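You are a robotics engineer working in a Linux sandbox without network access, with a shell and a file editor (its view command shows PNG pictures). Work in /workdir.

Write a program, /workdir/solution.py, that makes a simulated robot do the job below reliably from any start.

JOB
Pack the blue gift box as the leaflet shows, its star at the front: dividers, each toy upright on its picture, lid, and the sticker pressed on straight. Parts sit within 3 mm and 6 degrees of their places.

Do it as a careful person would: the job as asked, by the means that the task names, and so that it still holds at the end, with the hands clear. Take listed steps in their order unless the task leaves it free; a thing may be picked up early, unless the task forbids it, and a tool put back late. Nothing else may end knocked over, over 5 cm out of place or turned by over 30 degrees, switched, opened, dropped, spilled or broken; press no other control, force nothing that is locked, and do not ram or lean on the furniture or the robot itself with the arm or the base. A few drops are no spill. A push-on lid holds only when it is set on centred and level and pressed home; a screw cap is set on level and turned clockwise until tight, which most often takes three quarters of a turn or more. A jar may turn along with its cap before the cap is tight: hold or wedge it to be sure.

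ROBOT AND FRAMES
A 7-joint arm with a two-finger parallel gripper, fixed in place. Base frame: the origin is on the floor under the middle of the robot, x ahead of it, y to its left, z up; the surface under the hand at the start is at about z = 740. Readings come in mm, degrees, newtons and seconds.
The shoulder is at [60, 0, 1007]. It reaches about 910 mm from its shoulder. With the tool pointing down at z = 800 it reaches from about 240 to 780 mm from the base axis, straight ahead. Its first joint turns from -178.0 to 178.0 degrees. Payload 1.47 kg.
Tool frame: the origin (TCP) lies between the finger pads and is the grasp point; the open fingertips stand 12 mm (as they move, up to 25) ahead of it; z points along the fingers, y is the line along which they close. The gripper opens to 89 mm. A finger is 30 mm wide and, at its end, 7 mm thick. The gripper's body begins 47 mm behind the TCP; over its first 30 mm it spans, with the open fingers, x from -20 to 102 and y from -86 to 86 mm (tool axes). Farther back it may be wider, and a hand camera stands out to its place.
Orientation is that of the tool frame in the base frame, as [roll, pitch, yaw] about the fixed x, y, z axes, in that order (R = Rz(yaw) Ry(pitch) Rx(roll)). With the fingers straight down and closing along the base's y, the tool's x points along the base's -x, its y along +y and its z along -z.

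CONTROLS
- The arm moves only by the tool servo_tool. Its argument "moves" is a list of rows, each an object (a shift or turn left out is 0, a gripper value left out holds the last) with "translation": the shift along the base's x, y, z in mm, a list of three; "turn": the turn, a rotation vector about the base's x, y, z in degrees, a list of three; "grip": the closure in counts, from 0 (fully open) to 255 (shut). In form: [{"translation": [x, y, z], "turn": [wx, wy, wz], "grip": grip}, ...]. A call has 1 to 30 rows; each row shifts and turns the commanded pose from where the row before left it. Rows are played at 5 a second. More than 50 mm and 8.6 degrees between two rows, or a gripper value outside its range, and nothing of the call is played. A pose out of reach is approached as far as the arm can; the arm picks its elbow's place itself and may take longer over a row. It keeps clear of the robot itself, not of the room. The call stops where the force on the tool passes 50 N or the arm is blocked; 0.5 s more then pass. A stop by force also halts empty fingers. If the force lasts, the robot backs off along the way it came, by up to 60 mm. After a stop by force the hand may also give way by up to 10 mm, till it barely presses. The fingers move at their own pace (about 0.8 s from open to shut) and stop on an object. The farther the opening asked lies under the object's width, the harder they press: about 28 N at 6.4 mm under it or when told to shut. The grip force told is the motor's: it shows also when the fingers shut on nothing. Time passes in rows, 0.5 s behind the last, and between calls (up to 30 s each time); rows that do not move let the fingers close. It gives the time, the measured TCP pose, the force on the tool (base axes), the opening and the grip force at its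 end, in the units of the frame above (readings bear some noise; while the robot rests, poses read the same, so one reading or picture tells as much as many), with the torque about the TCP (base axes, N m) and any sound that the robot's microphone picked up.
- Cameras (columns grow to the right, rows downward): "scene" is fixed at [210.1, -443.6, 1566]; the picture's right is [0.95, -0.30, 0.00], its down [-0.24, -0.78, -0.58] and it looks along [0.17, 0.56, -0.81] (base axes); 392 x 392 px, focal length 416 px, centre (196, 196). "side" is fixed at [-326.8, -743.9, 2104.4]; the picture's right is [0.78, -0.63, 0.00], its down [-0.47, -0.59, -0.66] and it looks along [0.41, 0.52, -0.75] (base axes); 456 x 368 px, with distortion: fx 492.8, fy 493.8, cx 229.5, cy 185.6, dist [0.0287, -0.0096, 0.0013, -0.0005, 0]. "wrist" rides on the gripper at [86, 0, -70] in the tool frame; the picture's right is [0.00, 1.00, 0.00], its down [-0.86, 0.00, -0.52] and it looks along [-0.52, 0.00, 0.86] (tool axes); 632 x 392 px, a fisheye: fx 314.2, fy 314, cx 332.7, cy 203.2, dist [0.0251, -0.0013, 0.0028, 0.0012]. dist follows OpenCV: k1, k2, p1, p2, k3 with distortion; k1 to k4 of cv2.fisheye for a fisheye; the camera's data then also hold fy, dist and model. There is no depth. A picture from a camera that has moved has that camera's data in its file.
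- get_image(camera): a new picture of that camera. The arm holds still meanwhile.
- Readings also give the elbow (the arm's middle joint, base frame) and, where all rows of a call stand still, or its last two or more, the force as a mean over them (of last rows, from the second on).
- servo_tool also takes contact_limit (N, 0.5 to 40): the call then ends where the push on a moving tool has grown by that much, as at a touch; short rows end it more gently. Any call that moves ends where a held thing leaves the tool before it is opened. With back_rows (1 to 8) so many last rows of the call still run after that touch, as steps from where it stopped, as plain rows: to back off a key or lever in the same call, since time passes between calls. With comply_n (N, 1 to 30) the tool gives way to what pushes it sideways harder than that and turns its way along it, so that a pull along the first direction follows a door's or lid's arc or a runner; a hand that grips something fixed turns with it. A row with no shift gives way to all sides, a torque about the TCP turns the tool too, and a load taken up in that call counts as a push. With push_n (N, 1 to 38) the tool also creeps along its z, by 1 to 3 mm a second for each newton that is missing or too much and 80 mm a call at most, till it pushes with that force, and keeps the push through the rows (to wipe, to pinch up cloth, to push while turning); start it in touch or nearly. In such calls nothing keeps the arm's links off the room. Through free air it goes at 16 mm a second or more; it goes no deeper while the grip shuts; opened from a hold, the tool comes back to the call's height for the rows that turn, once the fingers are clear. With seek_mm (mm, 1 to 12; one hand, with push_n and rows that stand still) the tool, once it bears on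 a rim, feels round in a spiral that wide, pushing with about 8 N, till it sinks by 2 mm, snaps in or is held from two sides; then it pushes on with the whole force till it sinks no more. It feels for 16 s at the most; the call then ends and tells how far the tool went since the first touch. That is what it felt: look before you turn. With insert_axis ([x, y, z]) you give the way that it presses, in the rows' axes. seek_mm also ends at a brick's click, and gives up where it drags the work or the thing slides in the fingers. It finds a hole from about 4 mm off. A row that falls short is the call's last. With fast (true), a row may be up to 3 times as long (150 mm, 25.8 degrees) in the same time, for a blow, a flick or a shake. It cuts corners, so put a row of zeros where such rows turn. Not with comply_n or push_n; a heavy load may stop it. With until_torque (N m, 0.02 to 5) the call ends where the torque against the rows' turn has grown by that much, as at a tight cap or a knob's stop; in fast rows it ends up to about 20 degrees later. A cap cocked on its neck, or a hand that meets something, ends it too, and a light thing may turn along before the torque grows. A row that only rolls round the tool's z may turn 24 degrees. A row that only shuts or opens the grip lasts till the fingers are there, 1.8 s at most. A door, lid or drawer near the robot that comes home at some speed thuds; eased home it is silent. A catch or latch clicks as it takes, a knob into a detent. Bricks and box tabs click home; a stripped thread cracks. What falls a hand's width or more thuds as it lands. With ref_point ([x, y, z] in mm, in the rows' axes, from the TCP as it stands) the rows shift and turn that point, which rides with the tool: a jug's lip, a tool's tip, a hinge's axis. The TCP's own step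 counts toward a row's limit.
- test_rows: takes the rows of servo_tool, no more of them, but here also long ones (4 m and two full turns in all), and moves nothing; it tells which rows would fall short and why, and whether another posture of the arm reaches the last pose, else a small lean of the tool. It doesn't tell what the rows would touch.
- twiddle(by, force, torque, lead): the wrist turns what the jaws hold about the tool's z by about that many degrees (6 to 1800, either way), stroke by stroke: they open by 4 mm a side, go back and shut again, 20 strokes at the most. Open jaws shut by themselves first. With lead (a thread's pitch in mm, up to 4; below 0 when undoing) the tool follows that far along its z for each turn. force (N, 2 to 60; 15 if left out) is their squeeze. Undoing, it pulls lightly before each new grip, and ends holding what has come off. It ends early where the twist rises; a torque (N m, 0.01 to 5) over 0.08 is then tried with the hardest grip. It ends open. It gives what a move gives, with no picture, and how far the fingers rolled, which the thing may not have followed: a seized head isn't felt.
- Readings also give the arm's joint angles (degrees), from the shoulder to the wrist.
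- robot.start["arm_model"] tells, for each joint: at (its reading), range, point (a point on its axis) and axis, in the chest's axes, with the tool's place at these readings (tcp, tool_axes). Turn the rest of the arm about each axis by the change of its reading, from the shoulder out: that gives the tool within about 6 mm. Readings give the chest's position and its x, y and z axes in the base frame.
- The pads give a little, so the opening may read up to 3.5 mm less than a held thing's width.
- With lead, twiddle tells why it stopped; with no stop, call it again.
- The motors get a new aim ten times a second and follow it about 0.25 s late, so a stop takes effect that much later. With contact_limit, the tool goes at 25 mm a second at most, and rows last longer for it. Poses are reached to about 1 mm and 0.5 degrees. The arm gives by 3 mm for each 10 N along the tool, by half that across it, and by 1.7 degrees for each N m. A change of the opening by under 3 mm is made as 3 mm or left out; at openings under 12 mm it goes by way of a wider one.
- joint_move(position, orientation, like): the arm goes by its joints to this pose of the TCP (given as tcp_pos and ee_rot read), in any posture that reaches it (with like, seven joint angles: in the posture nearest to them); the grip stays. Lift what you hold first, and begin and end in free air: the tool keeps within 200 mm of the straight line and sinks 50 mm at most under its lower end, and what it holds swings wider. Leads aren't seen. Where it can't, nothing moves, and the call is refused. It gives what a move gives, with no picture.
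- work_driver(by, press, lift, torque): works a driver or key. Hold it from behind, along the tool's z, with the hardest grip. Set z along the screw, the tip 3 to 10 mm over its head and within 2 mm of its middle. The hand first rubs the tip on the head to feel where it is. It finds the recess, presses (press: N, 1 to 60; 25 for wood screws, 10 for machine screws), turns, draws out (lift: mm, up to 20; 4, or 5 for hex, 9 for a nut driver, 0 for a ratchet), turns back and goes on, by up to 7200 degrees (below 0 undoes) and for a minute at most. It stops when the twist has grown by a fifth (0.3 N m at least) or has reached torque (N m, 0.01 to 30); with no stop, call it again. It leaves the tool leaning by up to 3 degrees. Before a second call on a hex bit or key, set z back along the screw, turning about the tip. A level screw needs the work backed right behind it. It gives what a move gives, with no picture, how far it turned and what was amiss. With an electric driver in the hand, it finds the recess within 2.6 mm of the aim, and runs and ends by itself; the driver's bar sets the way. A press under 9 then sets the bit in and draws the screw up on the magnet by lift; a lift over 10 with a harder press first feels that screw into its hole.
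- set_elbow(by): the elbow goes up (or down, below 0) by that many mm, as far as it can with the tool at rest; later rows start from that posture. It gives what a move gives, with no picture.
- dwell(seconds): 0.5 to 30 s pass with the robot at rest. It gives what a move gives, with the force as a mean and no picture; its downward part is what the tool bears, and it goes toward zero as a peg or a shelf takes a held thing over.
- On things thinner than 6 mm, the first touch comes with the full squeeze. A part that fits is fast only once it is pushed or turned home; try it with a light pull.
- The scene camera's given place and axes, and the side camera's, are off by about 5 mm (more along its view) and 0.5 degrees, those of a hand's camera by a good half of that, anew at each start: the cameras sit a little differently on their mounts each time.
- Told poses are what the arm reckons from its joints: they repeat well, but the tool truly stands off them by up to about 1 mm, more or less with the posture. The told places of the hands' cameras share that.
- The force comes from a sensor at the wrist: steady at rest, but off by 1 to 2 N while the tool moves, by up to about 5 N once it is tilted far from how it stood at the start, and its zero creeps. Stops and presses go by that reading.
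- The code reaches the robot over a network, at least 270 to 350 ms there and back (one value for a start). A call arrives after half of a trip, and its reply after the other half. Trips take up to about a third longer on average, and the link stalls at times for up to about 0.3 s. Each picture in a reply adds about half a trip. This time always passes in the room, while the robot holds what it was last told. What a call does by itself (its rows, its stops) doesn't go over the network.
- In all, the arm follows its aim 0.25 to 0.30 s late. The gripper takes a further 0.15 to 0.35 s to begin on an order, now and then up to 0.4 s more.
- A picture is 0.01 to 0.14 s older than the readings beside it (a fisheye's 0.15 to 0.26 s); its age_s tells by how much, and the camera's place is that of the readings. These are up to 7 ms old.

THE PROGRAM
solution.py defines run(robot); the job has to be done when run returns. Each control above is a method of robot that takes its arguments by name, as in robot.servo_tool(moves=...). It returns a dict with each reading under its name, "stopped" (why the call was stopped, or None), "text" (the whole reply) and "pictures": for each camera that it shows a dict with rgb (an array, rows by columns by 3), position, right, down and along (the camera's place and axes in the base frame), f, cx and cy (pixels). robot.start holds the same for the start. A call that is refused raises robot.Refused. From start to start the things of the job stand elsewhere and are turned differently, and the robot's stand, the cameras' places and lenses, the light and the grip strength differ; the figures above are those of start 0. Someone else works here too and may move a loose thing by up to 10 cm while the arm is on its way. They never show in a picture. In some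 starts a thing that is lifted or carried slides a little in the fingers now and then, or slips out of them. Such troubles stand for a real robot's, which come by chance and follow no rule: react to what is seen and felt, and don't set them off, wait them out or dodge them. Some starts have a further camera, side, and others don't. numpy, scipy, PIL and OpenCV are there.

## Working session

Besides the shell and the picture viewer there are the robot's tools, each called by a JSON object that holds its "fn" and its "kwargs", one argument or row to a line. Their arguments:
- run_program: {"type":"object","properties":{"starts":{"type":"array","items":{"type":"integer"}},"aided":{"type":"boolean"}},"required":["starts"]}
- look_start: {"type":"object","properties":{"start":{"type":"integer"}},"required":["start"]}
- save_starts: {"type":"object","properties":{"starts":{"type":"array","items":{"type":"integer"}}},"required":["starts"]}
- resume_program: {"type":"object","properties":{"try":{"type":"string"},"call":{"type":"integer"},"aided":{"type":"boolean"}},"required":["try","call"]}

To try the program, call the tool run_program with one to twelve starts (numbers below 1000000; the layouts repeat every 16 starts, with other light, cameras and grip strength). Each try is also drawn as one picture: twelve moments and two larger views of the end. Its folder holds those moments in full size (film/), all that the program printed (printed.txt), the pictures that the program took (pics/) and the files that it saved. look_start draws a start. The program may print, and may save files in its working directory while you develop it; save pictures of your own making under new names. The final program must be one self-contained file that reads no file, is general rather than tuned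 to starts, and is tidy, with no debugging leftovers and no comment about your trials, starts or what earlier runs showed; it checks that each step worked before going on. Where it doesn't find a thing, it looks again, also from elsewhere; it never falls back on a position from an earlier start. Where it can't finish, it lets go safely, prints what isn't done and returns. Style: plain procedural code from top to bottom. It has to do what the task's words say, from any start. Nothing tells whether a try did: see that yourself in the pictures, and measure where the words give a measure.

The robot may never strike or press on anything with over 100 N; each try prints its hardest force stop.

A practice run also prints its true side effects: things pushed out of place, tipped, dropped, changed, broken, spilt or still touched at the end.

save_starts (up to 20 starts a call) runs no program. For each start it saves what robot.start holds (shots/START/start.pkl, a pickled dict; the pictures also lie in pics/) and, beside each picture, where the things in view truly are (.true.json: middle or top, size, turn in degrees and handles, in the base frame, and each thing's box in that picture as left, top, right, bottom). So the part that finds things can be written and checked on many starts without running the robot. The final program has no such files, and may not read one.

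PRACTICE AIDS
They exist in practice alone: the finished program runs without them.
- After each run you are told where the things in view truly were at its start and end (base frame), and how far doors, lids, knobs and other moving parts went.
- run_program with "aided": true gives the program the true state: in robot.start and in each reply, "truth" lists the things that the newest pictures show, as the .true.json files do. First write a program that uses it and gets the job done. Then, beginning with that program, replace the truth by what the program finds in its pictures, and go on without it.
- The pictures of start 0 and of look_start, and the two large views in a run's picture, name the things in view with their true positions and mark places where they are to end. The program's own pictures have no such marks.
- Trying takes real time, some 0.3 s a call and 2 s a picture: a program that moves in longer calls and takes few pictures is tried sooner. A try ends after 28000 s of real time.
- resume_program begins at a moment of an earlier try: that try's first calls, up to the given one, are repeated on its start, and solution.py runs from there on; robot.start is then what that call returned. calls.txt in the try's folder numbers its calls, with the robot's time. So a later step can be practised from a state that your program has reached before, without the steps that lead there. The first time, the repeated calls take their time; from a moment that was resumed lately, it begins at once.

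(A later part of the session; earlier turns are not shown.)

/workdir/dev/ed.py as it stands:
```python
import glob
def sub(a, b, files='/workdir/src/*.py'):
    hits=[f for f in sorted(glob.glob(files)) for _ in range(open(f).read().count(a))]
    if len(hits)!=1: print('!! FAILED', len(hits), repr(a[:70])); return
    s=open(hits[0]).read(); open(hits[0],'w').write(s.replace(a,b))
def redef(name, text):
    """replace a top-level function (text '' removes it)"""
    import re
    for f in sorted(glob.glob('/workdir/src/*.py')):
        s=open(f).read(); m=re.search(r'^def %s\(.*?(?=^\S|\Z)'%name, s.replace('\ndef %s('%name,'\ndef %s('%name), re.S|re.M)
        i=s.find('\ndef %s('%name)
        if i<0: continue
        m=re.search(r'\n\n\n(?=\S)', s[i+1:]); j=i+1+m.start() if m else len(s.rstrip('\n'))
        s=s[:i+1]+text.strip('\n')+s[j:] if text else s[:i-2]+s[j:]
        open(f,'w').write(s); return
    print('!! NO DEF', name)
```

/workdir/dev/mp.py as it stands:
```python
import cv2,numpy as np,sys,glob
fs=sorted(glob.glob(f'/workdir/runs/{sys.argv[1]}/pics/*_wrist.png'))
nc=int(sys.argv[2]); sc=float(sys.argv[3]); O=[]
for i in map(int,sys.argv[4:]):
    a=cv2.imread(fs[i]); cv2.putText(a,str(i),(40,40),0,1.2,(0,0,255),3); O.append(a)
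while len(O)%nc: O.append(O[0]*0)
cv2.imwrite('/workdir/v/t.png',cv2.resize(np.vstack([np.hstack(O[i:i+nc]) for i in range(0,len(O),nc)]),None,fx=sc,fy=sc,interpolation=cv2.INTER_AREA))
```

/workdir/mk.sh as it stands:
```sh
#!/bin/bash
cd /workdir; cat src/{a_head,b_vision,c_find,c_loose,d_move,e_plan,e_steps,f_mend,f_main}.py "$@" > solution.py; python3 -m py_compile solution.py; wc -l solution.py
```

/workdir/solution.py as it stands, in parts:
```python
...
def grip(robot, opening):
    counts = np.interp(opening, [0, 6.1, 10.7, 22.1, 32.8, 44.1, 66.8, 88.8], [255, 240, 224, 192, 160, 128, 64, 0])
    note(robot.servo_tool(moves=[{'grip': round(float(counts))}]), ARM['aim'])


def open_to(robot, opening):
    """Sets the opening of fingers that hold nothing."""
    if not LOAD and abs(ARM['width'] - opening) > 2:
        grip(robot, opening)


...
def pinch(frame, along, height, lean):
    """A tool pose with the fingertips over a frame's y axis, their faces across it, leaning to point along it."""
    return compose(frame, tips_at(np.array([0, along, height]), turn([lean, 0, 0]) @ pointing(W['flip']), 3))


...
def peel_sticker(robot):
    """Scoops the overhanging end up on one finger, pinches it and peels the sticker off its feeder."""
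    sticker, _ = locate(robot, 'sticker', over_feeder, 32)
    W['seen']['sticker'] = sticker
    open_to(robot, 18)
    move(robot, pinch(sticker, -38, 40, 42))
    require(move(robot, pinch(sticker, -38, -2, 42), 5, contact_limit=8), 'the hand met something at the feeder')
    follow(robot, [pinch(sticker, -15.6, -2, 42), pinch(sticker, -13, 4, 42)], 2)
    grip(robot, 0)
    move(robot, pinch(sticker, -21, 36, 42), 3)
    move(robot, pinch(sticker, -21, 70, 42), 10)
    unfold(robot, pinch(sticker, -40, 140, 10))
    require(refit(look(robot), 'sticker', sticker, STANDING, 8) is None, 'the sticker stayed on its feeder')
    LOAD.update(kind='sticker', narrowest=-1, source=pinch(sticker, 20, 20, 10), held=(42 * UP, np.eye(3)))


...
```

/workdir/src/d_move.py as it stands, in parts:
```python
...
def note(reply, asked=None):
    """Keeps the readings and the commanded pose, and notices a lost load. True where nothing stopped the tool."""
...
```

{"fn": "resume_program", "kwargs": {
  "try": "081_start1010",
  "call": 518
}}

```text
start 1010: the program ran to its end; ended at 1020 s after 0 calls; force stops 1, the hardest at 50 N; side effects: tb label is still touched; picture: runs/091_start1010/film.png
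truly, at the start (base frame, mm): toy gift box middle [251.0, 545.0, 771.0], turned -51.0 degrees; long divider middle [14.0, 604.0, 763.0], turned -48.0 degrees; short divider middle [-11.0, 582.0, 763.0], turned -48.0 degrees; long divider middle [65.0, 650.0, 763.0], turned -48.0 degrees; short divider middle [39.0, 627.0, 763.0], turned -48.0 degrees; wooden skittle middle [481.0, 356.0, 766.0], turned 91.0 degrees; wooden tree middle [306.0, 380.0, 766.0], turned -129.0 degrees; wooden rocket middle [424.0, 163.0, 766.0], turned -35.0 degrees; wooden bell middle [421.0, 558.0, 766.0], turned -173.0 degrees; wooden lighthouse middle [311.0, 671.0, 766.0], turned -41.0 degrees; wooden toadstool middle [479.0, 261.0, 766.0], turned 160.0 degrees; wooden drum middle [376.0, 477.0, 763.0], turned -106.0 degrees; wooden cupcake middle [340.0, 301.0, 766.0], turned 135.0 degrees; wooden tower middle [510.0, 153.0, 766.0], turned 159.0 degrees; ribboned lid middle [153.0, 749.0, 762.0], turned -48.0 degrees; gift sticker middle [517.0, 441.0, 816.0], turned -75.0 degrees
truly, at the end (base frame, mm): toy gift box middle [253.0, 552.0, 771.0], turned -51.0 degrees; ribboned lid middle [253.0, 552.0, 806.0], turned -51.0 degrees; gift sticker middle [520.0, 442.0, 822.0], turned -75.0 degrees; label feeder middle [570.0, 455.0, 777.0], turned -75.0 degrees; leaflet middle [398.0, 800.0, 873.0], turned -45.0 degrees
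time_s: 1019.6
tcp_pos: [486.2, 433.4, 840.1]
ee_rot: [138.0, 0.0, 104.7]
contact_force: [-0.1, 0.7, -0.9]
mean force: [-4.72, -1.05, 0.96]
wrist_torque: [-0.05, -0.13, -0.06]
width: 0.3
grasp_force: 18.1
joint angles: [69.5, 25.8, -25.1, 117.3, -74.1, 12.6, 15.1]
elbow: [141.1, 152.0, 1250.1]
joints allow a turn about the tool's z of: [270.0, -190.0]
chest position: [-0.1, 0.1, 1007.1]
chest axes: [[1.0, 0.0, 0.0], [0.0, 1.0, 0.0], [0.0, 0.0, 1.0]]
stops so far: 1, the hardest at 50 N
stopped in row 1: the force on the tool passed its limit at 50 N (the readings are from after the stop); the
```

```bash
cd /workdir && cat > dev/pr7.py <<'EOF'


def run(robot):
    note(robot.start)
    for w in (18, 14, 10, 6, 3, 0):
        counts = np.interp(w, [0, 6.1, 10.7, 22.1, 32.8, 44.1, 66.8, 88.8], [255, 240, 224, 192, 160, 128, 64, 0])
        r = robot.servo_tool(moves=[{'grip': round(float(counts))}])
        print(w, r['width'], r['contact_force'], r['wrist_torque'], r['tcp_pos'], r['stopped'])
        r = robot.get_image(camera='wrist')
        print([(t['centre'], t['foot_top_z']) for t in r['truth'] if 'sticker' in t['name']])
EOF
./mk.sh dev/pr7.py
```

```text
1959 solution.py
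```

{"fn": "resume_program", "kwargs": {
  "try": "081_start1010",
  "call": 517,
  "aided": true
}}

```text
start 1010: the program ran to its end; ended at 1029 s after 12 calls; force stops 0; side effects: tb label is still touched; picture: runs/092_start1010/film.png
truly, at the start (base frame, mm): toy gift box middle [251.0, 545.0, 771.0], turned -51.0 degrees; long divider middle [14.0, 604.0, 763.0], turned -48.0 degrees; short divider middle [-11.0, 582.0, 763.0], turned -48.0 degrees; long divider middle [65.0, 650.0, 763.0], turned -48.0 degrees; short divider middle [39.0, 627.0, 763.0], turned -48.0 degrees; wooden skittle middle [481.0, 356.0, 766.0], turned 91.0 degrees; wooden tree middle [306.0, 380.0, 766.0], turned -129.0 degrees; wooden rocket middle [424.0, 163.0, 766.0], turned -35.0 degrees; wooden bell middle [421.0, 558.0, 766.0], turned -173.0 degrees; wooden lighthouse middle [311.0, 671.0, 766.0], turned -41.0 degrees; wooden toadstool middle [479.0, 261.0, 766.0], turned 160.0 degrees; wooden drum middle [376.0, 477.0, 763.0], turned -106.0 degrees; wooden cupcake middle [340.0, 301.0, 766.0], turned 135.0 degrees; wooden tower middle [510.0, 153.0, 766.0], turned 159.0 degrees; ribboned lid middle [153.0, 749.0, 762.0], turned -48.0 degrees; gift sticker middle [517.0, 441.0, 816.0], turned -75.0 degrees
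truly, at the end (base frame, mm): toy gift box middle [253.0, 552.0, 771.0], turned -51.0 degrees; ribboned lid middle [253.0, 552.0, 806.0], turned -51.0 degrees; gift sticker middle [519.0, 441.0, 821.0], turned -76.0 degrees; label feeder middle [570.0, 455.0, 777.0], turned -75.0 degrees; leaflet middle [398.0, 800.0, 873.0], turned -45.0 degrees
18 17.9 [-2.0, 0.8, -0.8] [-0.07, -0.09, -0.08] [486.2, 433.5, 837.5] None
[([517.0, 441.0, 818.0], [815.0, 820.0])]
14 14.3 [-3.4, 0.0, -0.3] [-0.06, -0.1, -0.08] [486.0, 433.3, 837.9] None
[([518.0, 441.0, 819.0], [815.0, 822.0])]
10 10.9 [-2.0, 0.4, -0.2] [-0.04, -0.09, -0.05] [486.6, 433.4, 838.1] None
[([518.0, 441.0, 820.0], [815.0, 825.0])]
6 5.3 [-0.3, 0.6, -1.3] [-0.03, -0.16, -0.05] [487.1, 433.4, 837.7] None
[([519.0, 441.0, 821.0], [815.0, 827.0])]
3 8.4 [-0.1, 0.6, -1.2] [-0.04, -0.13, -0.05] [486.9, 433.6, 837.8] None
[([518.0, 441.0, 820.0], [815.0, 824.0])]
0 0.3 [1.5, 1.2, 0.0] [-0.03, -0.18, -0.04] [487.6, 433.7, 838.2] None
[([519.0, 441.0, 821.0], [814.0, 828.0])]
```

```bash
cd /workdir && ls runs/092_start1010/pics/*wrist.png; python3 dev/mp.py 092_start1010 3 0.8 1 2 3 4 5 6
```

```text
runs/092_start1010/pics/581_wrist.png
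runs/092_start1010/pics/583_wrist.png
runs/092_start1010/pics/585_wrist.png
runs/092_start1010/pics/587_wrist.png
runs/092_start1010/pics/589_wrist.png
runs/092_start1010/pics/591_wrist.pngTraceback (most recent call last):
  File "/workdir/dev/mp.py", line 5, in <module>
    a=cv2.imread(fs[i]); cv2.putText(a,str(i),(40,40),0,1.2,(0,0,255),3); O.append(a)
                 ~~^^^
IndexError: list index out of range
```

View /workdir/v/t.png

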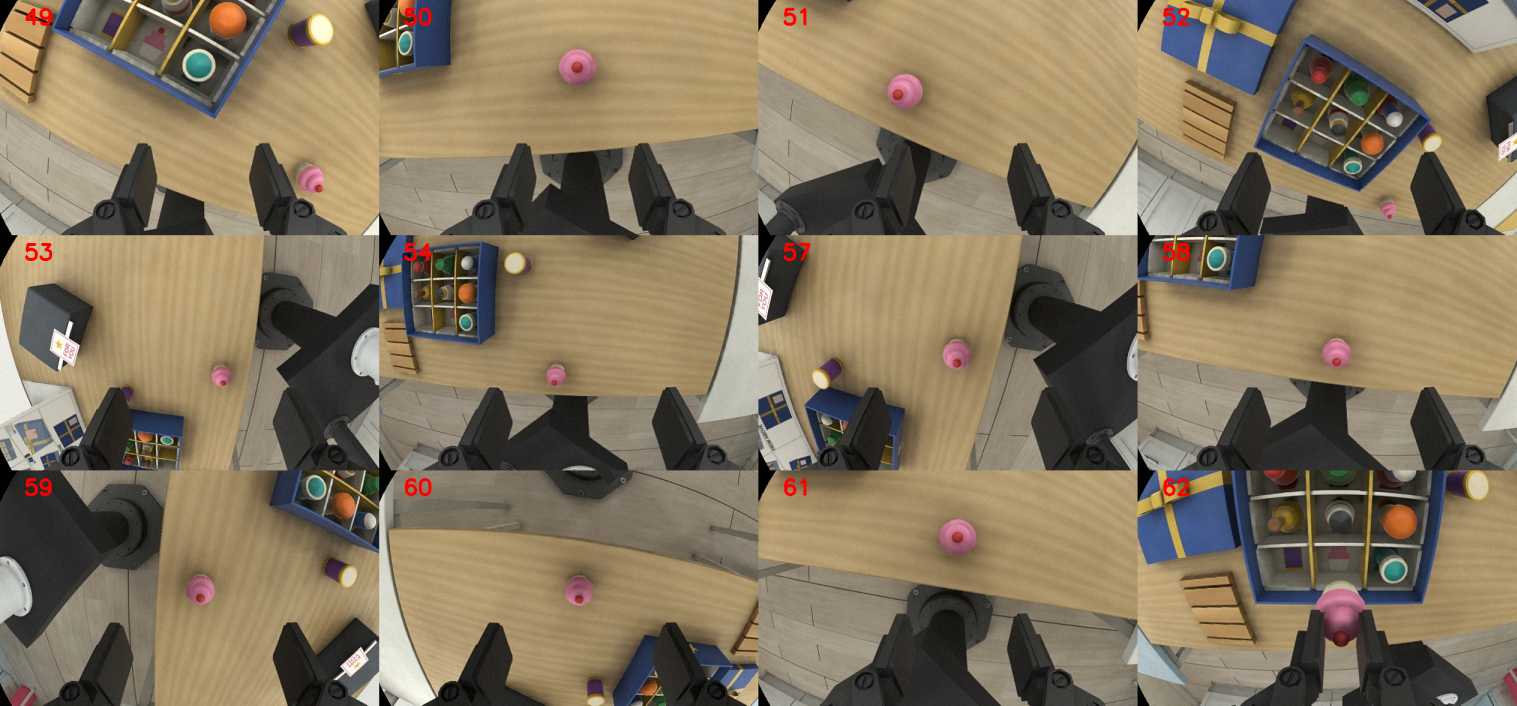

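```bash
cd /workdir && python3 - <<'EOF'
import cv2,numpy as np,glob
fs=sorted(glob.glob('runs/092_start1010/pics/*_wrist.png'))
O=[cv2.resize(cv2.imread(f)[170:392,200:460],None,fx=1.7,fy=1.7,interpolation=cv2.INTER_CUBIC) for f in fs]
cv2.imwrite('v/t.png',np.vstack([np.hstack(O[:3]),np.hstack(O[3:])]))
EOF
```

```text
(no output)
```

View /workdir/v/t.png

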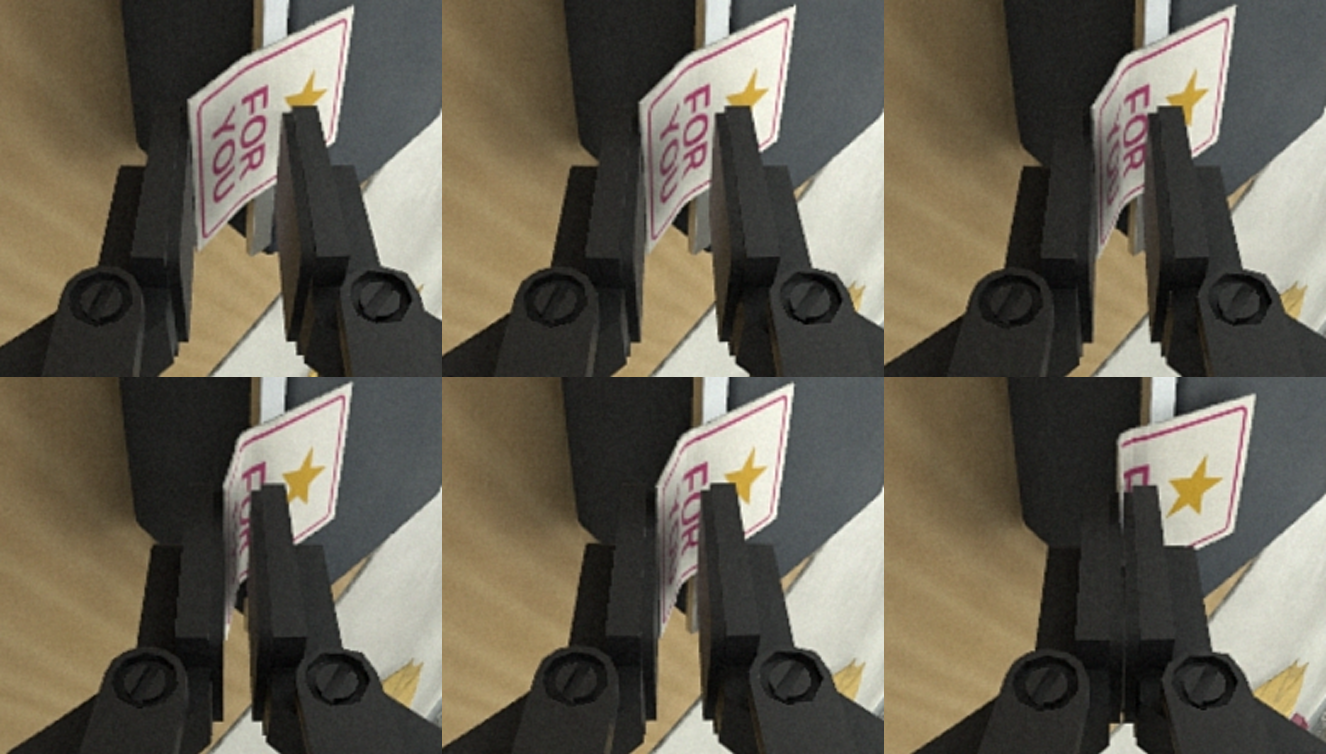

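```bash
cd /workdir && cat > dev/pr7.py <<'EOF'


def run(robot):
    note(robot.start)
    for w in (0,):
        counts = np.interp(w, [0, 6.1, 10.7, 22.1, 32.8, 44.1, 66.8, 88.8], [255, 240, 224, 192, 160, 128, 64, 0])
        r = robot.servo_tool(moves=[{'grip': round(float(counts))}])
        print(w, r['width'], r['contact_force'], r['wrist_torque'], r['tcp_pos'], r['stopped'])
        print(r['text'][-700:])
EOF
./mk.sh dev/pr7.py
```

```text
1958 solution.py
```

{"fn": "resume_program", "kwargs": {
  "try": "081_start1010",
  "call": 517
}}

```text
start 1010: the program ran to its end; ended at 1020 s after 1 calls; force stops 0; side effects: tb label is still touched; picture: runs/093_start1010/film.png
truly, at the start (base frame, mm): toy gift box middle [251.0, 545.0, 771.0], turned -51.0 degrees; long divider middle [14.0, 604.0, 763.0], turned -48.0 degrees; short divider middle [-11.0, 582.0, 763.0], turned -48.0 degrees; long divider middle [65.0, 650.0, 763.0], turned -48.0 degrees; short divider middle [39.0, 627.0, 763.0], turned -48.0 degrees; wooden skittle middle [481.0, 356.0, 766.0], turned 91.0 degrees; wooden tree middle [306.0, 380.0, 766.0], turned -129.0 degrees; wooden rocket middle [424.0, 163.0, 766.0], turned -35.0 degrees; wooden bell middle [421.0, 558.0, 766.0], turned -173.0 degrees; wooden lighthouse middle [311.0, 671.0, 766.0], turned -41.0 degrees; wooden toadstool middle [479.0, 261.0, 766.0], turned 160.0 degrees; wooden drum middle [376.0, 477.0, 763.0], turned -106.0 degrees; wooden cupcake middle [340.0, 301.0, 766.0], turned 135.0 degrees; wooden tower middle [510.0, 153.0, 766.0], turned 159.0 degrees; ribboned lid middle [153.0, 749.0, 762.0], turned -48.0 degrees; gift sticker middle [517.0, 441.0, 816.0], turned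 -75.0 degrees
truly, at the end (base frame, mm): toy gift box middle [253.0, 552.0, 771.0], turned -51.0 degrees; ribboned lid middle [253.0, 552.0, 806.0], turned -51.0 degrees; gift sticker middle [519.0, 441.0, 822.0], turned -75.0 degrees; label feeder middle [570.0, 455.0, 777.0], turned -75.0 degrees; leaflet middle [398.0, 800.0, 873.0], turned -45.0 degrees
0 0.3 [-0.7, 0.6, -1.2] [-0.05, -0.21, -0.09] [487.6, 433.4, 837.7] None
time_s: 1019.5
tcp_pos: [487.6, 433.4, 837.7]
ee_rot: [138.0, 0.0, 104.7]
contact_force: [-0.7, 0.6, -1.2]
mean force: [-2.39, 0.04, -0.39]
wrist_torque: [-0.05, -0.21, -0.09]
width: 0.3
grasp_force: 19.1
joint angles: [69.5, 26.3, -25.3, 117.1, -74.4, 12.3, 15.5]
elbow: [141.0, 153.2, 1248.8]
joints allow a turn about the tool's z of: [270.0, -190.0]
chest position: [-0.1, 0.1, 1007.1]
chest axes: [[1.0, 0.0, 0.0], [0.0, 1.0, 0.0], [0.0, 0.0, 1.0]]
```

```bash
cd /workdir/dev && python3 - <<'EOF'
from ed import *
sub('''pinch(sticker, -13, 4, 42)], 2)
    grip(robot, 0)
''', '''pinch(sticker, -13, 4, 42)], 2)
    # A force stop would halt the fingers half way.
    for _ in range(2):
        open_to(robot, 0)
''')
EOF
cd .. && ./mk.sh && python3 dev/unused.py; awk 'length>120' solution.py; python3 -c "import solution" && cp solution.py final_v5.py
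```

```text
1951 solution.py
unused ['run']
dups []
sticker_edges {'_camera'}
undefined []
```

{"fn": "run_program", "kwargs": {
  "starts": [1024,1025,1026,1027,1028,1029,1030,1031,1032,1033,1034,1035]
}}

```text
start 1024: the simulator could not run this start; take another

start 1025: the simulator could not run this start; take another

start 1026: the simulator could not run this start; take another

start 1027: the simulator could not run this start; take another

start 1028: the simulator could not run this start; take another

start 1029: the simulator could not run this start; take another

start 1030: the simulator could not run this start; take another

start 1031: the simulator could not run this start; take another

start 1032: the simulator could not run this start; take another

start 1033: the simulator could not run this start; take another

start 1034: the simulator could not run this start; take another

start 1035: the simulator could not run this start; take another
```

```bash
cd /workdir; ls -lt runs | head -8; df -h /workdir /tmp | cat; du -sh runs; free -g; nproc; ps aux --sort=-%cpu | head -5 | cut -c1-200
```

```text
total 1008
drwxr-xr-x 4 agent agent  4096 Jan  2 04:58 094_start1030
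drwxr-xr-x 4 agent agent  4096 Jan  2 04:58 094_start1031
drwxr-xr-x 4 agent agent  4096 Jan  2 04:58 094_start1026
drwxr-xr-x 4 agent agent  4096 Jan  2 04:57 094_start1027
drwxr-xr-x 4 agent agent  4096 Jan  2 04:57 094_start1033
drwxr-xr-x 4 agent agent  4096 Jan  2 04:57 094_start1029
drwxr-xr-x 4 agent agent  4096 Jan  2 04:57 094_start1032
Filesystem      Size  Used Avail Use% Mounted on
/dev/vda        252G   13G   69G  16% /
/dev/vda        252G   13G   69G  16% /
11G	runs
               total        used        free      shared  buff/cache   available
Mem:               3           0           3           0           0           3
Swap:              0           0           0
2
USER       PID %CPU %MEM    VSZ   RSS TTY      STAT START   TIME COMMAND
root         1  0.5  0.3  66548 14324 ?        S<Ll Jan01   4:38 /process_api --firecracker-init --addr 0.0.0.0:2024 --max-ws-buffer-size 32768 --block-local-connections --log-vsock-port 5002 --contro
root        51  0.5  0.0      0     0 ?        S    Jan01   4:12 [kswapd0]
root     13018  0.2  0.0      0     0 ?        I    05:57   0:00 [kdamond.0]
```

```bash
cd /workdir && for d in runs/094_*; do echo $d $(ls $d | tr '\n' ' ') pics $(ls $d/pics | wc -l) last $(ls -l --time-style=+%H:%M -t $d/pics | sed -n 2p | awk '{print $6,$7}'); done; for d in runs/081_*; do echo $d $(ls $d | tr '\n' ' ') pics $(ls $d/pics | wc -l) first $(ls -l --time-style=+%H:%M -tr $d/pics | sed -n 2p | awk '{print $6}') last $(ls -l --time-style=+%H:%M -t $d/pics | sed -n 2p | awk '{print $6,$7}'); done
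```

```text
runs/094_start1024 pics printed.txt solution.py pics 32 last 00:00 000_scene.json
runs/094_start1025 pics printed.txt solution.py pics 54 last 00:00 000_scene.json
runs/094_start1026 pics printed.txt solution.py pics 26 last 00:00 000_scene.json
runs/094_start1027 pics printed.txt solution.py pics 32 last 00:00 000_scene.json
runs/094_start1028 pics printed.txt solution.py pics 32 last 00:00 000_scene.json
runs/094_start1029 pics printed.txt solution.py pics 32 last 00:00 000_scene.json
runs/094_start1030 pics printed.txt solution.py pics 26 last 00:00 000_scene.json
runs/094_start1031 pics printed.txt solution.py pics 30 last 00:00 000_scene.json
runs/094_start1032 pics printed.txt solution.py pics 32 last 00:00 000_scene.json
runs/094_start1033 pics printed.txt solution.py pics 32 last 00:00 000_scene.json
runs/094_start1034 pics printed.txt solution.py pics 32 last 00:00 000_scene.json
runs/094_start1035 pics printed.txt solution.py pics 32 last 00:00 000_scene.json
runs/081_start1010 calls.txt film film.png pics printed.txt solution.py pics 174 first 00:00 last 00:00 000_scene.json
runs/081_start1011 calls.txt film film.png pics printed.txt solution.py pics 212 first 00:00 last 00:00 000_scene.json
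runs/081_start1012 pics printed.txt solution.py pics 32 first 00:00 last 00:00 000_scene.json
runs/081_start1013 calls.txt film film.png pics printed.txt solution.py pics 148 first 00:00 last 00:00 000_scene.json
runs/081_start1014 calls.txt film film.png pics printed.txt solution.py pics 162 first 00:00 last 00:00 000_scene.json
runs/081_start1015 calls.txt film film.png pics printed.txt solution.py pics 170 first 00:00 last 00:00 000_scene.json
runs/081_start1016 calls.txt film film.png pics printed.txt solution.py pics 366 first 00:00 last 00:00 000_scene.json
runs/081_start1017 pics printed.txt solution.py pics 32 first 00:00 last 00:00 000_scene.json
runs/081_start1018 pics printed.txt solution.py pics 32 first 00:00 last 00:00 000_scene.json
runs/081_start1019 pics printed.txt solution.py pics 32 first 00:00 last 00:00 000_scene.json
runs/081_start1021 calls.txt film film.png pics printed.txt solution.py pics 174 first 00:00 last 00:00 000_scene.json
runs/081_start1037 calls.txt film film.png pics printed.txt solution.py pics 170 first 00:00 last 00:00 000_scene.json
```

```bash
cd /workdir && cat src/a_head.py src/b_vision.py
```

```text
"""Packs the blue gift box: dividers, nine toys, lid and sticker.

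Everything is found with the wrist camera. Lengths are in mm and angles in degrees.
A pose is a pair (place, axes) in the base frame.
"""
from functools import partial
from itertools import product

import cv2
import numpy as np
from scipy.optimize import linear_sum_assignment
from scipy.spatial.transform import Rotation

UP = np.array([0.0, 0.0, 1.0])
SHOULDER = np.array([60.0, 0.0, 1007.0])
CAMERA = np.array([86.2, 0.0, -70.25]), Rotation.from_euler('ZX', [90, -31.15], True).as_matrix()

# Colour classes: log(R/G), log(G/B) and log brightness against the table, then their spreads.
COLOURS = {
    'wood': (0.12, 0.27, 0.0, 0.04, 0.06, 0.35),
    'white': (0.0, 0.07, 0.25, 0.04, 0.07, 0.4),
    'dark': (-0.05, -0.05, -1.05, 0.07, 0.09, 0.35),
    'blue': (-0.26, -0.5, -0.45, 0.13, 0.15, 0.5),
    'yellow': (0.19, 1.0, 0.0, 0.06, 0.35, 0.45),
    'red': (0.98, 0.12, -0.5, 0.25, 0.12, 0.5),
    'green': (-0.65, 0.5, -0.5, 0.2, 0.12, 0.5),
    'teal': (-0.7, 0.02, -0.3, 0.25, 0.09, 0.5),
    'purple': (0.32, -0.44, -0.45, 0.09, 0.14, 0.4),
    'pink': (0.46, -0.2, 0.05, 0.12, 0.08, 0.4),
    'orange': (0.58, 0.72, -0.1, 0.1, 0.18, 0.4),
    'brown': (0.31, 0.35, -0.55, 0.06, 0.12, 0.35),
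}
CLASS = {name: k for k, name in enumerate(COLOURS)}

# Toys are turned shapes: (height, radius) along the outline and (upper height, colour) of the bands.
TOYS = {
    'skittle': ([(0, 11.8), (11, 15), (30.5, 7.5), (38, 7), (40, 8.2), (44, 8.7), (47.5, 7.8), (50, 5.4), (53, 1)],
                [(35, 'red'), (38.5, 'white'), (54, 'red')]),
    'tree': ([(0, 13.6), (6, 13.6), (6.1, 18), (20, 10.5), (21.5, 14.5), (34, 8.3), (36, 9), (45, 9), (53, 0.5)],
             [(6, 'brown'), (54, 'green')]),
    'rocket': ([(0, 17), (13, 11), (42, 11), (48, 7), (53, 1)],
               [(13, 'red'), (42, 'blue'), (54, 'white')]),
    'bell': ([(0, 18.5), (8, 13.5), (22, 11.5), (27, 6), (29, 5), (37, 6.3), (47, 6.3), (51, 3)],
             [(29, 'yellow'), (54, 'brown')]),
    'lighthouse': ([(0, 16), (35, 11), (35.1, 8.7), (45, 8.7), (45.1, 9.7), (52.5, 0.5)],
                   [(11.5, 'white'), (19.5, 'red'), (35.1, 'white'), (45, 'yellow'), (54, 'dark')]),
    'toadstool': ([(0, 12.5), (33, 8), (33.1, 16), (40, 16), (48.5, 8), (52, 1)],
                  [(33, 'white'), (54, 'orange')]),
    'drum': ([(0, 16), (5.5, 16), (5.6, 14.3), (40.5, 14.3), (40.6, 16), (45.3, 16), (45.4, 13.5), (46.3, 13.5)],
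             [(5.5, 'yellow'), (40.5, 'purple'), (45.4, 'yellow'), (54, 'white')]),
    'cupcake': ([(0, 12), (19.5, 16.5), (19.6, 17.3), (29.5, 16.7), (31, 12), (41, 10.5), (43.5, 4), (47, 4.8),
                 (52.5, 1)],
                [(19.5, 'white'), (44, 'pink'), (54, 'red')]),
    'tower': ([(0, 15.3), (6, 15.3), (8, 11.5), (36, 11.5), (36.1, 14), (45, 14), (45.1, 11), (53, 0.5)],
              [(36, 'teal'), (45.1, 'white'), (54, 'teal')]),
}
# Dividers: length, colour, and place in the box (x, y, yaw).
DIVIDERS = {'back divider': (169, 'white', (0, 24.75, 0)), 'front divider': (169, 'white', (0, -24.75, 0)),
            'right divider': (151, 'yellow', (27.75, 0, 90)), 'left divider': (151, 'yellow', (-27.75, 0, 90))}
CELLS = [(x, y) for y in (49.5, 0, -49.5) for x in (55.5, 0, -55.5)]
# How far above a toy's foot the fingertips take it.
GRIP_HEIGHT = {'drum': 41.0, 'tower': 40.0, 'toadstool': 38.0}
STICKER_HEIGHT = 75.5
# Half the length and width of the ground that things cover.
FOOTPRINTS = {'box': (88, 79), 'lid': (92, 83), 'sticker': (20, 20), 'leaflet': (200, 150),
              **dict.fromkeys(DIVIDERS, (90, 8))}

# Spreads of a fit (shift and turn in the thing's own axes) for a thing that stands on something level.
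STANDING = (15, 15, 0, 0, 0, 8)
# How far the hand can pitch before more than its fingertips touch the table.
PITCHES = (-55, 47)

W = {'table': 740.0, 'mount': np.zeros(6), 'wood': np.array([150.0, 132.0, 100.0]),
     'seen': {}, 'home': {}, 'fallen': set(), 'failed': [], 'closed': False, 'miss': np.zeros(3)}
ARM = {}
LOAD = {}


class Trouble(Exception):
    """A step did not work out."""


def require(fine, trouble):
    if not fine:
        raise Trouble(trouble)


# ---------------------------------------------------------------- geometry

def turn(vector):
    return Rotation.from_rotvec(vector, degrees=True).as_matrix()


def about_z(angle):
    return turn(angle * UP)


def unit(v):
    return v / np.linalg.norm(v, axis=-1, keepdims=True)


def wrap(angle):
    return (angle + 180) % 360 - 180


def heading(v):
    return np.degrees(np.arctan2(v[1], v[0]))


def bearing(place):
    return heading(place - SHOULDER)


def tilt(pose):
    return np.degrees(np.arccos(np.clip(pose[1][2, 2], -1, 1)))


def upright(x, y, height, yaw=0.0):
    return np.array([x, y, W['table'] + height]), about_z(yaw)


def outward(pose, points):
    """Points of a pose's own frame, in the base frame."""
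    return np.asarray(points, float) @ pose[1].T + pose[0]


def inward(pose, points):
    return (np.asarray(points, float) - pose[0]) @ pose[1]


def compose(pose, local):
    return outward(pose, local[0]), pose[1] @ local[1]


def inverse(pose):
    return -pose[0] @ pose[1], pose[1].T


def turned(pose, vector):
    return pose[0], pose[1] @ turn(vector)


def raised(pose, height):
    return pose[0] + height * UP, pose[1]


def apart(a, b):
    """The distance and the angle between two poses."""
    return np.linalg.norm(a[0] - b[0]), np.degrees(Rotation.from_matrix(a[1] @ b[1].T).magnitude())


def nudged(pose, change):
    """The pose after a shift and a turn in its own axes."""
    return outward(pose, change[:3]), pose[1] @ turn(change[3:6])


def grid(xs, ys, zs=(0,)):
    return np.stack(np.meshgrid(xs, ys, zs, indexing='ij'), -1).reshape(-1, 3).astype(float)


def tip_reach(width):
    """How far the fingertips stand ahead of the TCP."""
    return np.interp(width, [0, 6, 11, 22, 33, 44, 67, 89], [24.4, 25.1, 25.4, 25.4, 24.9, 23.7, 19.6, 12.2])


# ---------------------------------------------------------------- pictures

def eye(view):
    return compose(nudged(view['tool'], W['mount']), CAMERA)


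def project(view, points):
    q = inward(eye(view), points)
    off = np.hypot(q[..., 0], q[..., 1]) + 1e-9
    angle = np.minimum(np.arctan2(off, q[..., 2]), 1.4)
    bent = angle * np.polyval(view['lens'], angle * angle)
    return q[..., :2] * (bent / off)[..., None] * view['focal'] + view['centre']


def sample(image, pixels):
    flat = pixels.reshape(-1, 2)
    padded = np.resize(flat, (len(flat) // 1024 + 1, 1024, 2)).astype(np.float32)
    values = cv2.remap(image, padded, None, cv2.INTER_LINEAR)
    return values.reshape((-1,) + image.shape[2:])[:len(flat)].reshape(pixels.shape[:-1] + image.shape[2:])


def features(rgb):
    logs = np.log(np.maximum(rgb, 0) + 10)
    return np.stack([logs[..., 0] - logs[..., 1], logs[..., 1] - logs[..., 2], np.log(rgb.mean(-1) + 10)], -1)


def sharpened(rgb):
    """Gives each pixel the colour of its calmest neighbour, so that few mixed colours stay along the edges."""
    unrest = sum(cv2.Sobel(rgb, -1, k, 1 - k) ** 2 for k in (0, 1)).sum(-1)
    shifts = [(i, j) for i in (0, -1, 1) for j in (0, -1, 1)]
    calmest = np.argmin([np.roll(unrest, shift, (0, 1)) for shift in shifts], axis=0)
    return np.choose(calmest[..., None], [np.roll(rgb, shift, (0, 1)) for shift in shifts])


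def make_view(picture, width):
    """A picture with its camera, a likelihood map for each colour class and a mask of what the fingers leave free."""
    axes = Rotation.from_matrix(np.array([picture['right'], picture['down'], picture['along']]).T).as_matrix()
    tool = compose((np.array(picture['position'], float), axes), inverse(CAMERA))
    view = {'tool': tool,
            'lens': np.append(np.array(picture['dist'][:4])[::-1], 1.0),
            'focal': np.array([picture['f'], picture['fy']]),
            'centre': np.array([picture['cx'], picture['cy']]) - 0.5}
    rgb = cv2.GaussianBlur(picture['rgb'].astype(np.float32), (0, 0), 0.6)
    raw = features(rgb)
    wood = (abs(raw[..., 0] - 0.13) < 0.11) & (abs(raw[..., 1] - 0.31) < 0.13) & (rgb[..., 1] > 55)
    if wood.mean() > 0.03:
        W['wood'] = np.median(rgb[wood], axis=0)
    view['rgb'] = rgb * (np.array([150, 132, 100]) / W['wood']).astype(np.float32)
    seen = features(sharpened(view['rgb'])) - np.float32([0, 0, np.log(137)])
    table = np.float32(list(COLOURS.values()))
    odds = np.array([(1 + (((seen - row[:3]) / row[3:]) ** 2).sum(-1) / 5) ** -4 / row[3:].prod() ** 0.5
                     for row in table])
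    free = np.ones(rgb.shape[:2], np.uint8)
    tip = tip_reach(width)
    for side in (-1, 1):
        for inner, outer, ahead in ((-0.5, 8.5, 0), (0, 14, 16), (0, 30, 36)):
            part = grid((-18, 17), side * (width / 2 + np.array([inner, outer])), (tip + 1 - ahead, -47))
            hull = cv2.convexHull(np.round(project(view, outward(tool, part))).astype(np.int32))
            cv2.fillConvexPoly(free, hull, 0)
    view['free'] = (free * (rgb.max(-1) > 4)).astype(np.float32)
    view['class'] = (odds / odds.sum(0)).astype(np.float32)
    return view


# ---------------------------------------------------------------- fitting edges

def edge(start, end, out, colour, step=4.0):
    """Rows (point, tangent, outward direction, class) along a straight edge that has the colour inside."""
    start, end = np.array(start, float), np.array(end, float)
    count = max(3, int(np.linalg.norm(end - start) / step))
    points = start + (np.arange(count)[:, None] + 0.5) / count * (end - start)
    return np.hstack([points, np.tile([*unit(end - start), *out, CLASS[colour]], (count, 1))])


def block_outline(low, high, colour, camera, step=4.0):
    """The outline of a block as it is seen from a camera place given in the block's frame."""
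    ends, rows = np.array([low, high], float), []
    for along in range(3):
        a, b = (along + 1) % 3, (along + 2) % 3
        for i, j in ((0, 0), (0, 1), (1, 0), (1, 1)):
            corners = ends.copy()
            corners[:, a], corners[:, b] = ends[i, a], ends[j, b]
            out = np.zeros(3)
            out[a], out[b] = 2 * i - 1, 2 * j - 1
            facing = (camera - corners[0]) * out > 0
            if facing[a] != facing[b]:
                rows.append(edge(corners[0], corners[1], out, colour, step))
    return np.vstack(rows)


def find_edges(view, pose, rows, reach):
    """Seeks each edge point up to reach pixels across its edge. Gives those found and how many are in sight."""
    points = outward(pose, rows[:, :3])
    pixels = project(view, points)
    tangent = unit(project(view, points + 0.2 * rows[:, 3:6] @ pose[1].T) - pixels)
    normal = tangent[:, ::-1] * [1, -1]
    normal *= np.sign(((project(view, points + 0.2 * rows[:, 6:9] @ pose[1].T) - pixels) * normal).sum(1))[:, None]
    steps = np.arange(-reach - 2, reach + 2.1, 0.5)
    line = pixels[:, None] + steps[:, None] * normal[:, None]
    inside = np.zeros(line.shape[:2])
    for k in np.unique(rows[:, 9]).astype(int):
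        inside[rows[:, 9] == k] = sample(view['class'][k], line[rows[:, 9] == k])
    free = sample(view['free'], line) > 0.99
    drop = (inside[:, :-8] + inside[:, 1:-7] - inside[:, 7:-1] - inside[:, 8:]) / 2 * free[:, :-8] * free[:, 8:]
    best = (drop * (1 - 0.3 * (steps[4:-4] / reach) ** 2)).argmax(1)
    found = drop[np.arange(len(rows)), best] > 0.4
    offset = steps[4:-4][best]
    near = np.arange(-2.5, 2.6, 0.5)
    for _ in range(2):
        colours = sample(view['rgb'], pixels[:, None] + (offset[:, None] + near)[..., None] * normal[:, None])
        contrast = colours[:, :2].mean(1) - colours[:, -2:].mean(1)
        slope = np.maximum((-np.diff(colours, axis=1) * contrast[:, None]).sum(2), 0) ** 2 + 1e-9
        offset = offset + slope @ (near[1:] - 0.25) / slope.sum(1)
    in_sight = free[:, len(steps) // 2].sum()
    return rows[found, :3], (pixels + offset[:, None] * normal)[found], normal[found], in_sight


def robust_solve(residuals, x, spread, scale):
    """Gauss-Newton on pixel residuals that leaves outliers aside. spread is the prior; 0 fixes a value."""
    free = np.flatnonzero(spread)
    x = x.copy()
    for _ in range(4):
        r = residuals(x)
        slope = np.array([(residuals(x + 0.05 * np.eye(len(x))[k]) - r) / 0.05 for k in free]).T
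        weight = 1 / (1 + (r / scale) ** 2) ** 2
        normal = slope.T @ (slope * weight[:, None]) + np.diag(1 / spread[free] ** 2)
        x[free] -= np.linalg.solve(normal, slope.T @ (weight * r) + x[free] / spread[free] ** 2)
    return x, residuals(x)


def fit_edges(views, model, pose, spread, reach=12):
    """Fits a pose to edges. model(camera place) gives them; spread has six more values to fit the camera's mount.

    Gives the pose and the share of the edges in sight that agree with it.
    """
    spread = np.array(spread, float)
    mount = W['mount'].copy()
    x = np.zeros(len(spread))

    def placed(values):
        if len(values) > 6:
            W['mount'] = mount + values[6:]
        return nudged(pose, values)

    def residuals(values):
        now = placed(values)
        return np.concatenate([((project(view, outward(now, points)) - pixels) * normals).sum(1)
                               for view, (points, pixels, normals, _) in zip(views, hits)])

    for limit in (reach, reach, reach / 2, 3, 2):
        now = placed(x)
        hits = [find_edges(view, now, model(inward(now, eye(view)[0])), round(limit)) for view in views]
        x, errors = robust_solve(residuals, x, spread, limit / 2)
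    return placed(x), (abs(errors) < 1.2).sum() / max(sum(hit[3] for hit in hits), 10)


# ---------------------------------------------------------------- matching colours

def toy_rings(kind, step=15):
    """Rings along a toy's outline, about its middle, and the class of each band between two of them."""
    outline, bands = np.array(TOYS[kind][0]), TOYS[kind][1]
    tops = np.array([top for top, _ in bands])
    heights = np.union1d(outline[:, 0], tops[:-1])
    circle = np.array([about_z(angle)[:, 0] for angle in range(0, 360, step)])
    rings = np.interp(heights, *outline.T)[:, None, None] * circle + (heights - 26)[:, None, None] * UP
    return rings, [CLASS[bands[k][1]] for k in np.searchsorted(tops, heights[1:] - 0.01)]


def toy_foot(kind, pose):
    """The height of a toy's lowest point."""
    return outward(pose, toy_rings(kind)[0])[..., 2].min()


def unhidden(camera, places, points, kind, margin):
    """Which points, seen at or about places, no wall and no divider of another kind hides from a camera."""
    screens = [(compose(W['seen'][name], (about_z(yaw) @ [0, aside, height], about_z(yaw))), 2 * half + 6, height)
               for name, x, y, height in (('box', 85, 76, 62), ('lid', 90, 81, 22)) if name in W['seen']
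               for yaw, half, aside in ((0, x, y), (90, y, x), (180, x, y), (270, y, x))]
    screens += [(pose, DIVIDERS[name][0], 36) for name, pose in W['seen'].items() if name in DIVIDERS and name != kind]
    clear = np.ones(len(points), bool)
    for pose, length, height in screens:
        source, ends, aims = (inward(pose, one) for one in (camera, places, points))
        x, _, z = (source + (aims - source) * source[1] / (source[1] - aims[:, [1]] + 1e-9)).T
        behind = ends[..., 1] * np.sign(source[1]) < margin
        clear &= ~behind | (abs(x) > length / 2 + margin) | (abs(z + height / 2) > height / 2 + margin)
    return clear


def window(view, place, size):
    """The part of a view about a place, at size mm to a pixel: what each class gains and weighs at each pixel."""
    camera = eye(view)[0]
    axes = np.linalg.svd((place - camera)[None])[2][[1, 2]]
    axes = np.vstack([axes, unit(place - camera)]).T
    span = np.arange(-55, 55, size)
    points = place + grid(span, span)[:, [1, 0]] @ axes[:, :2].T
    pixels = project(view, points)
    weights = sample(view['free'], pixels) * unhidden(camera, place, points, None, 0)
    weights = weights * np.where(np.arange(len(CLASS)) == CLASS['white'], 0.4, 1.0)[:, None]
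    shown = np.array([sample(layer, pixels) for layer in view['class']])
    # In the shade blue looks dark, so dark pixels don't speak against blue.
    unsure = np.outer(np.arange(len(CLASS)) == CLASS['blue'], shown[CLASS['dark']])
    gains, weights = (2 * shown - 1 + unsure) * weights, (1 - unsure) * weights
    return {'eye': (camera, axes), 'focal': np.linalg.norm(place - camera) / size, 'centre': 55 / size,
            'shape': (len(span), len(span)), 'gains': gains, 'weights': weights}


def cover(rings, classes, pose, part):
    """Paints a toy into a window. Gives, for each class, what it gains there and the weight of the pixels it covers."""
    seen = inward(part['eye'], outward(pose, rings))
    pixels = np.int32(16 * (seen[..., :2] / seen[..., 2:] * part['focal'] + part['centre']))
    canvas = np.zeros(part['shape'], np.uint8)
    middles = (rings[1:, 0, 2] + rings[:-1, 0, 2]) / 2
    for k in np.argsort(-abs(middles - inward(pose, part['eye'][0])[2])):
        cv2.fillConvexPoly(canvas, cv2.convexHull(pixels[k:k + 2].reshape(-1, 2)), classes[k], shift=4)
    painted = np.flatnonzero(canvas)
    where = canvas.ravel()[painted], painted
    return np.array([np.bincount(where[0], part[name][where], len(CLASS)) for name in ('gains', 'weights')])


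def main_colours(kind):
    return sorted({colour for _, colour in TOYS[kind][1]} - {'white', 'brown', 'dark'})


def likeness(views, kind, pose):
    """How well the views show each one of a toy's colours at a pose, from 0 to 1."""
    gains, weights = sum(cover(*toy_rings(kind), pose, window(view, pose[0], 1.0)) for view in views)
    shares = (gains + weights + 2) / (2 * weights + 40)
    return np.exp(np.average(np.log(shares), weights=np.sqrt(weights) + 40 * np.isin(list(CLASS), main_colours(kind))))


def fit_toy(views, kind, pose, spread, size=0.5):
    """Moves a toy, within the spread in its own axes, until it covers its colours. Gives the pose and the agreement."""
    spread = np.array(spread, float)
    rings, classes = toy_rings(kind)
    parts = [window(view, pose[0], size) for view in views]
    moves = np.diag([1, 1, 1, 2.5, 2.5, 2.5])[spread > 0]
    pairs = [a + sign * b for k, a in enumerate(moves) for b in moves[:k] for sign in (-1, 1)]
    moves = np.vstack([moves] + pairs)

    def worth(change):
        now = nudged(pose, change)
        gain, weight = sum(cover(rings, classes, now, part) for part in parts).sum(1) * size ** 2
        gain -= 50 * max(W['table'] - 1 - outward(now, rings)[..., 2].min(), 0) ** 2
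        return gain - 5 * ((change / np.maximum(spread, 1e-6)) ** 2).sum(), gain / max(weight, 300 * len(views))

    x = np.zeros(6)
    best = worth(x)
    for step in size * np.array([8, 4, 2, 1, 0.5]):
        for _ in range(10):
            before = best
            for change in np.vstack([moves, -moves]):
                tried = worth(x + step * change)
                if tried[0] > best[0]:
                    x, best = x + step * change, tried
            if best is before:
                break
    return nudged(pose, x), best[1]


def centre_toy(view, kind, pose):
    """From straight above, a standing toy is a set of circles. Gives the pose at their centre, and their roundness."""
    camera = eye(view)[0]
    widest = max(radius * (camera[2] - pose[0][2]) / (camera[2] - pose[0][2] + 26 - height)
                 for height, radius in TOYS[kind][0])
    spokes = np.array([about_z(angle)[:, 0] for angle in range(0, 360, 10)])
    logs = np.log(view['rgb'] + 10)
    place = pose[0]
    for step, count in ((1.0, 9), (0.3, 4), (0.1, 3)):
        places = place + step * grid(range(-count, count + 1), range(-count, count + 1))
        circles = np.arange(3, widest + 2.5, max(step, 0.4))[:, None, None] * spokes
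        slopes = np.diff(sample(logs, project(view, places[:, None, None] + circles)), axis=1)
        slopes /= np.linalg.norm(slopes, axis=-1, keepdims=True) + 0.1 * max(step, 0.4)
        even = (slopes.mean(2) ** 2).sum((1, 2))
        roundness = even / ((slopes ** 2).mean(2).sum((1, 2)) + 1e-9)
        best = (even * roundness).argmax()
        place = places[best]
    return (place, pose[1]), roundness[best]
```

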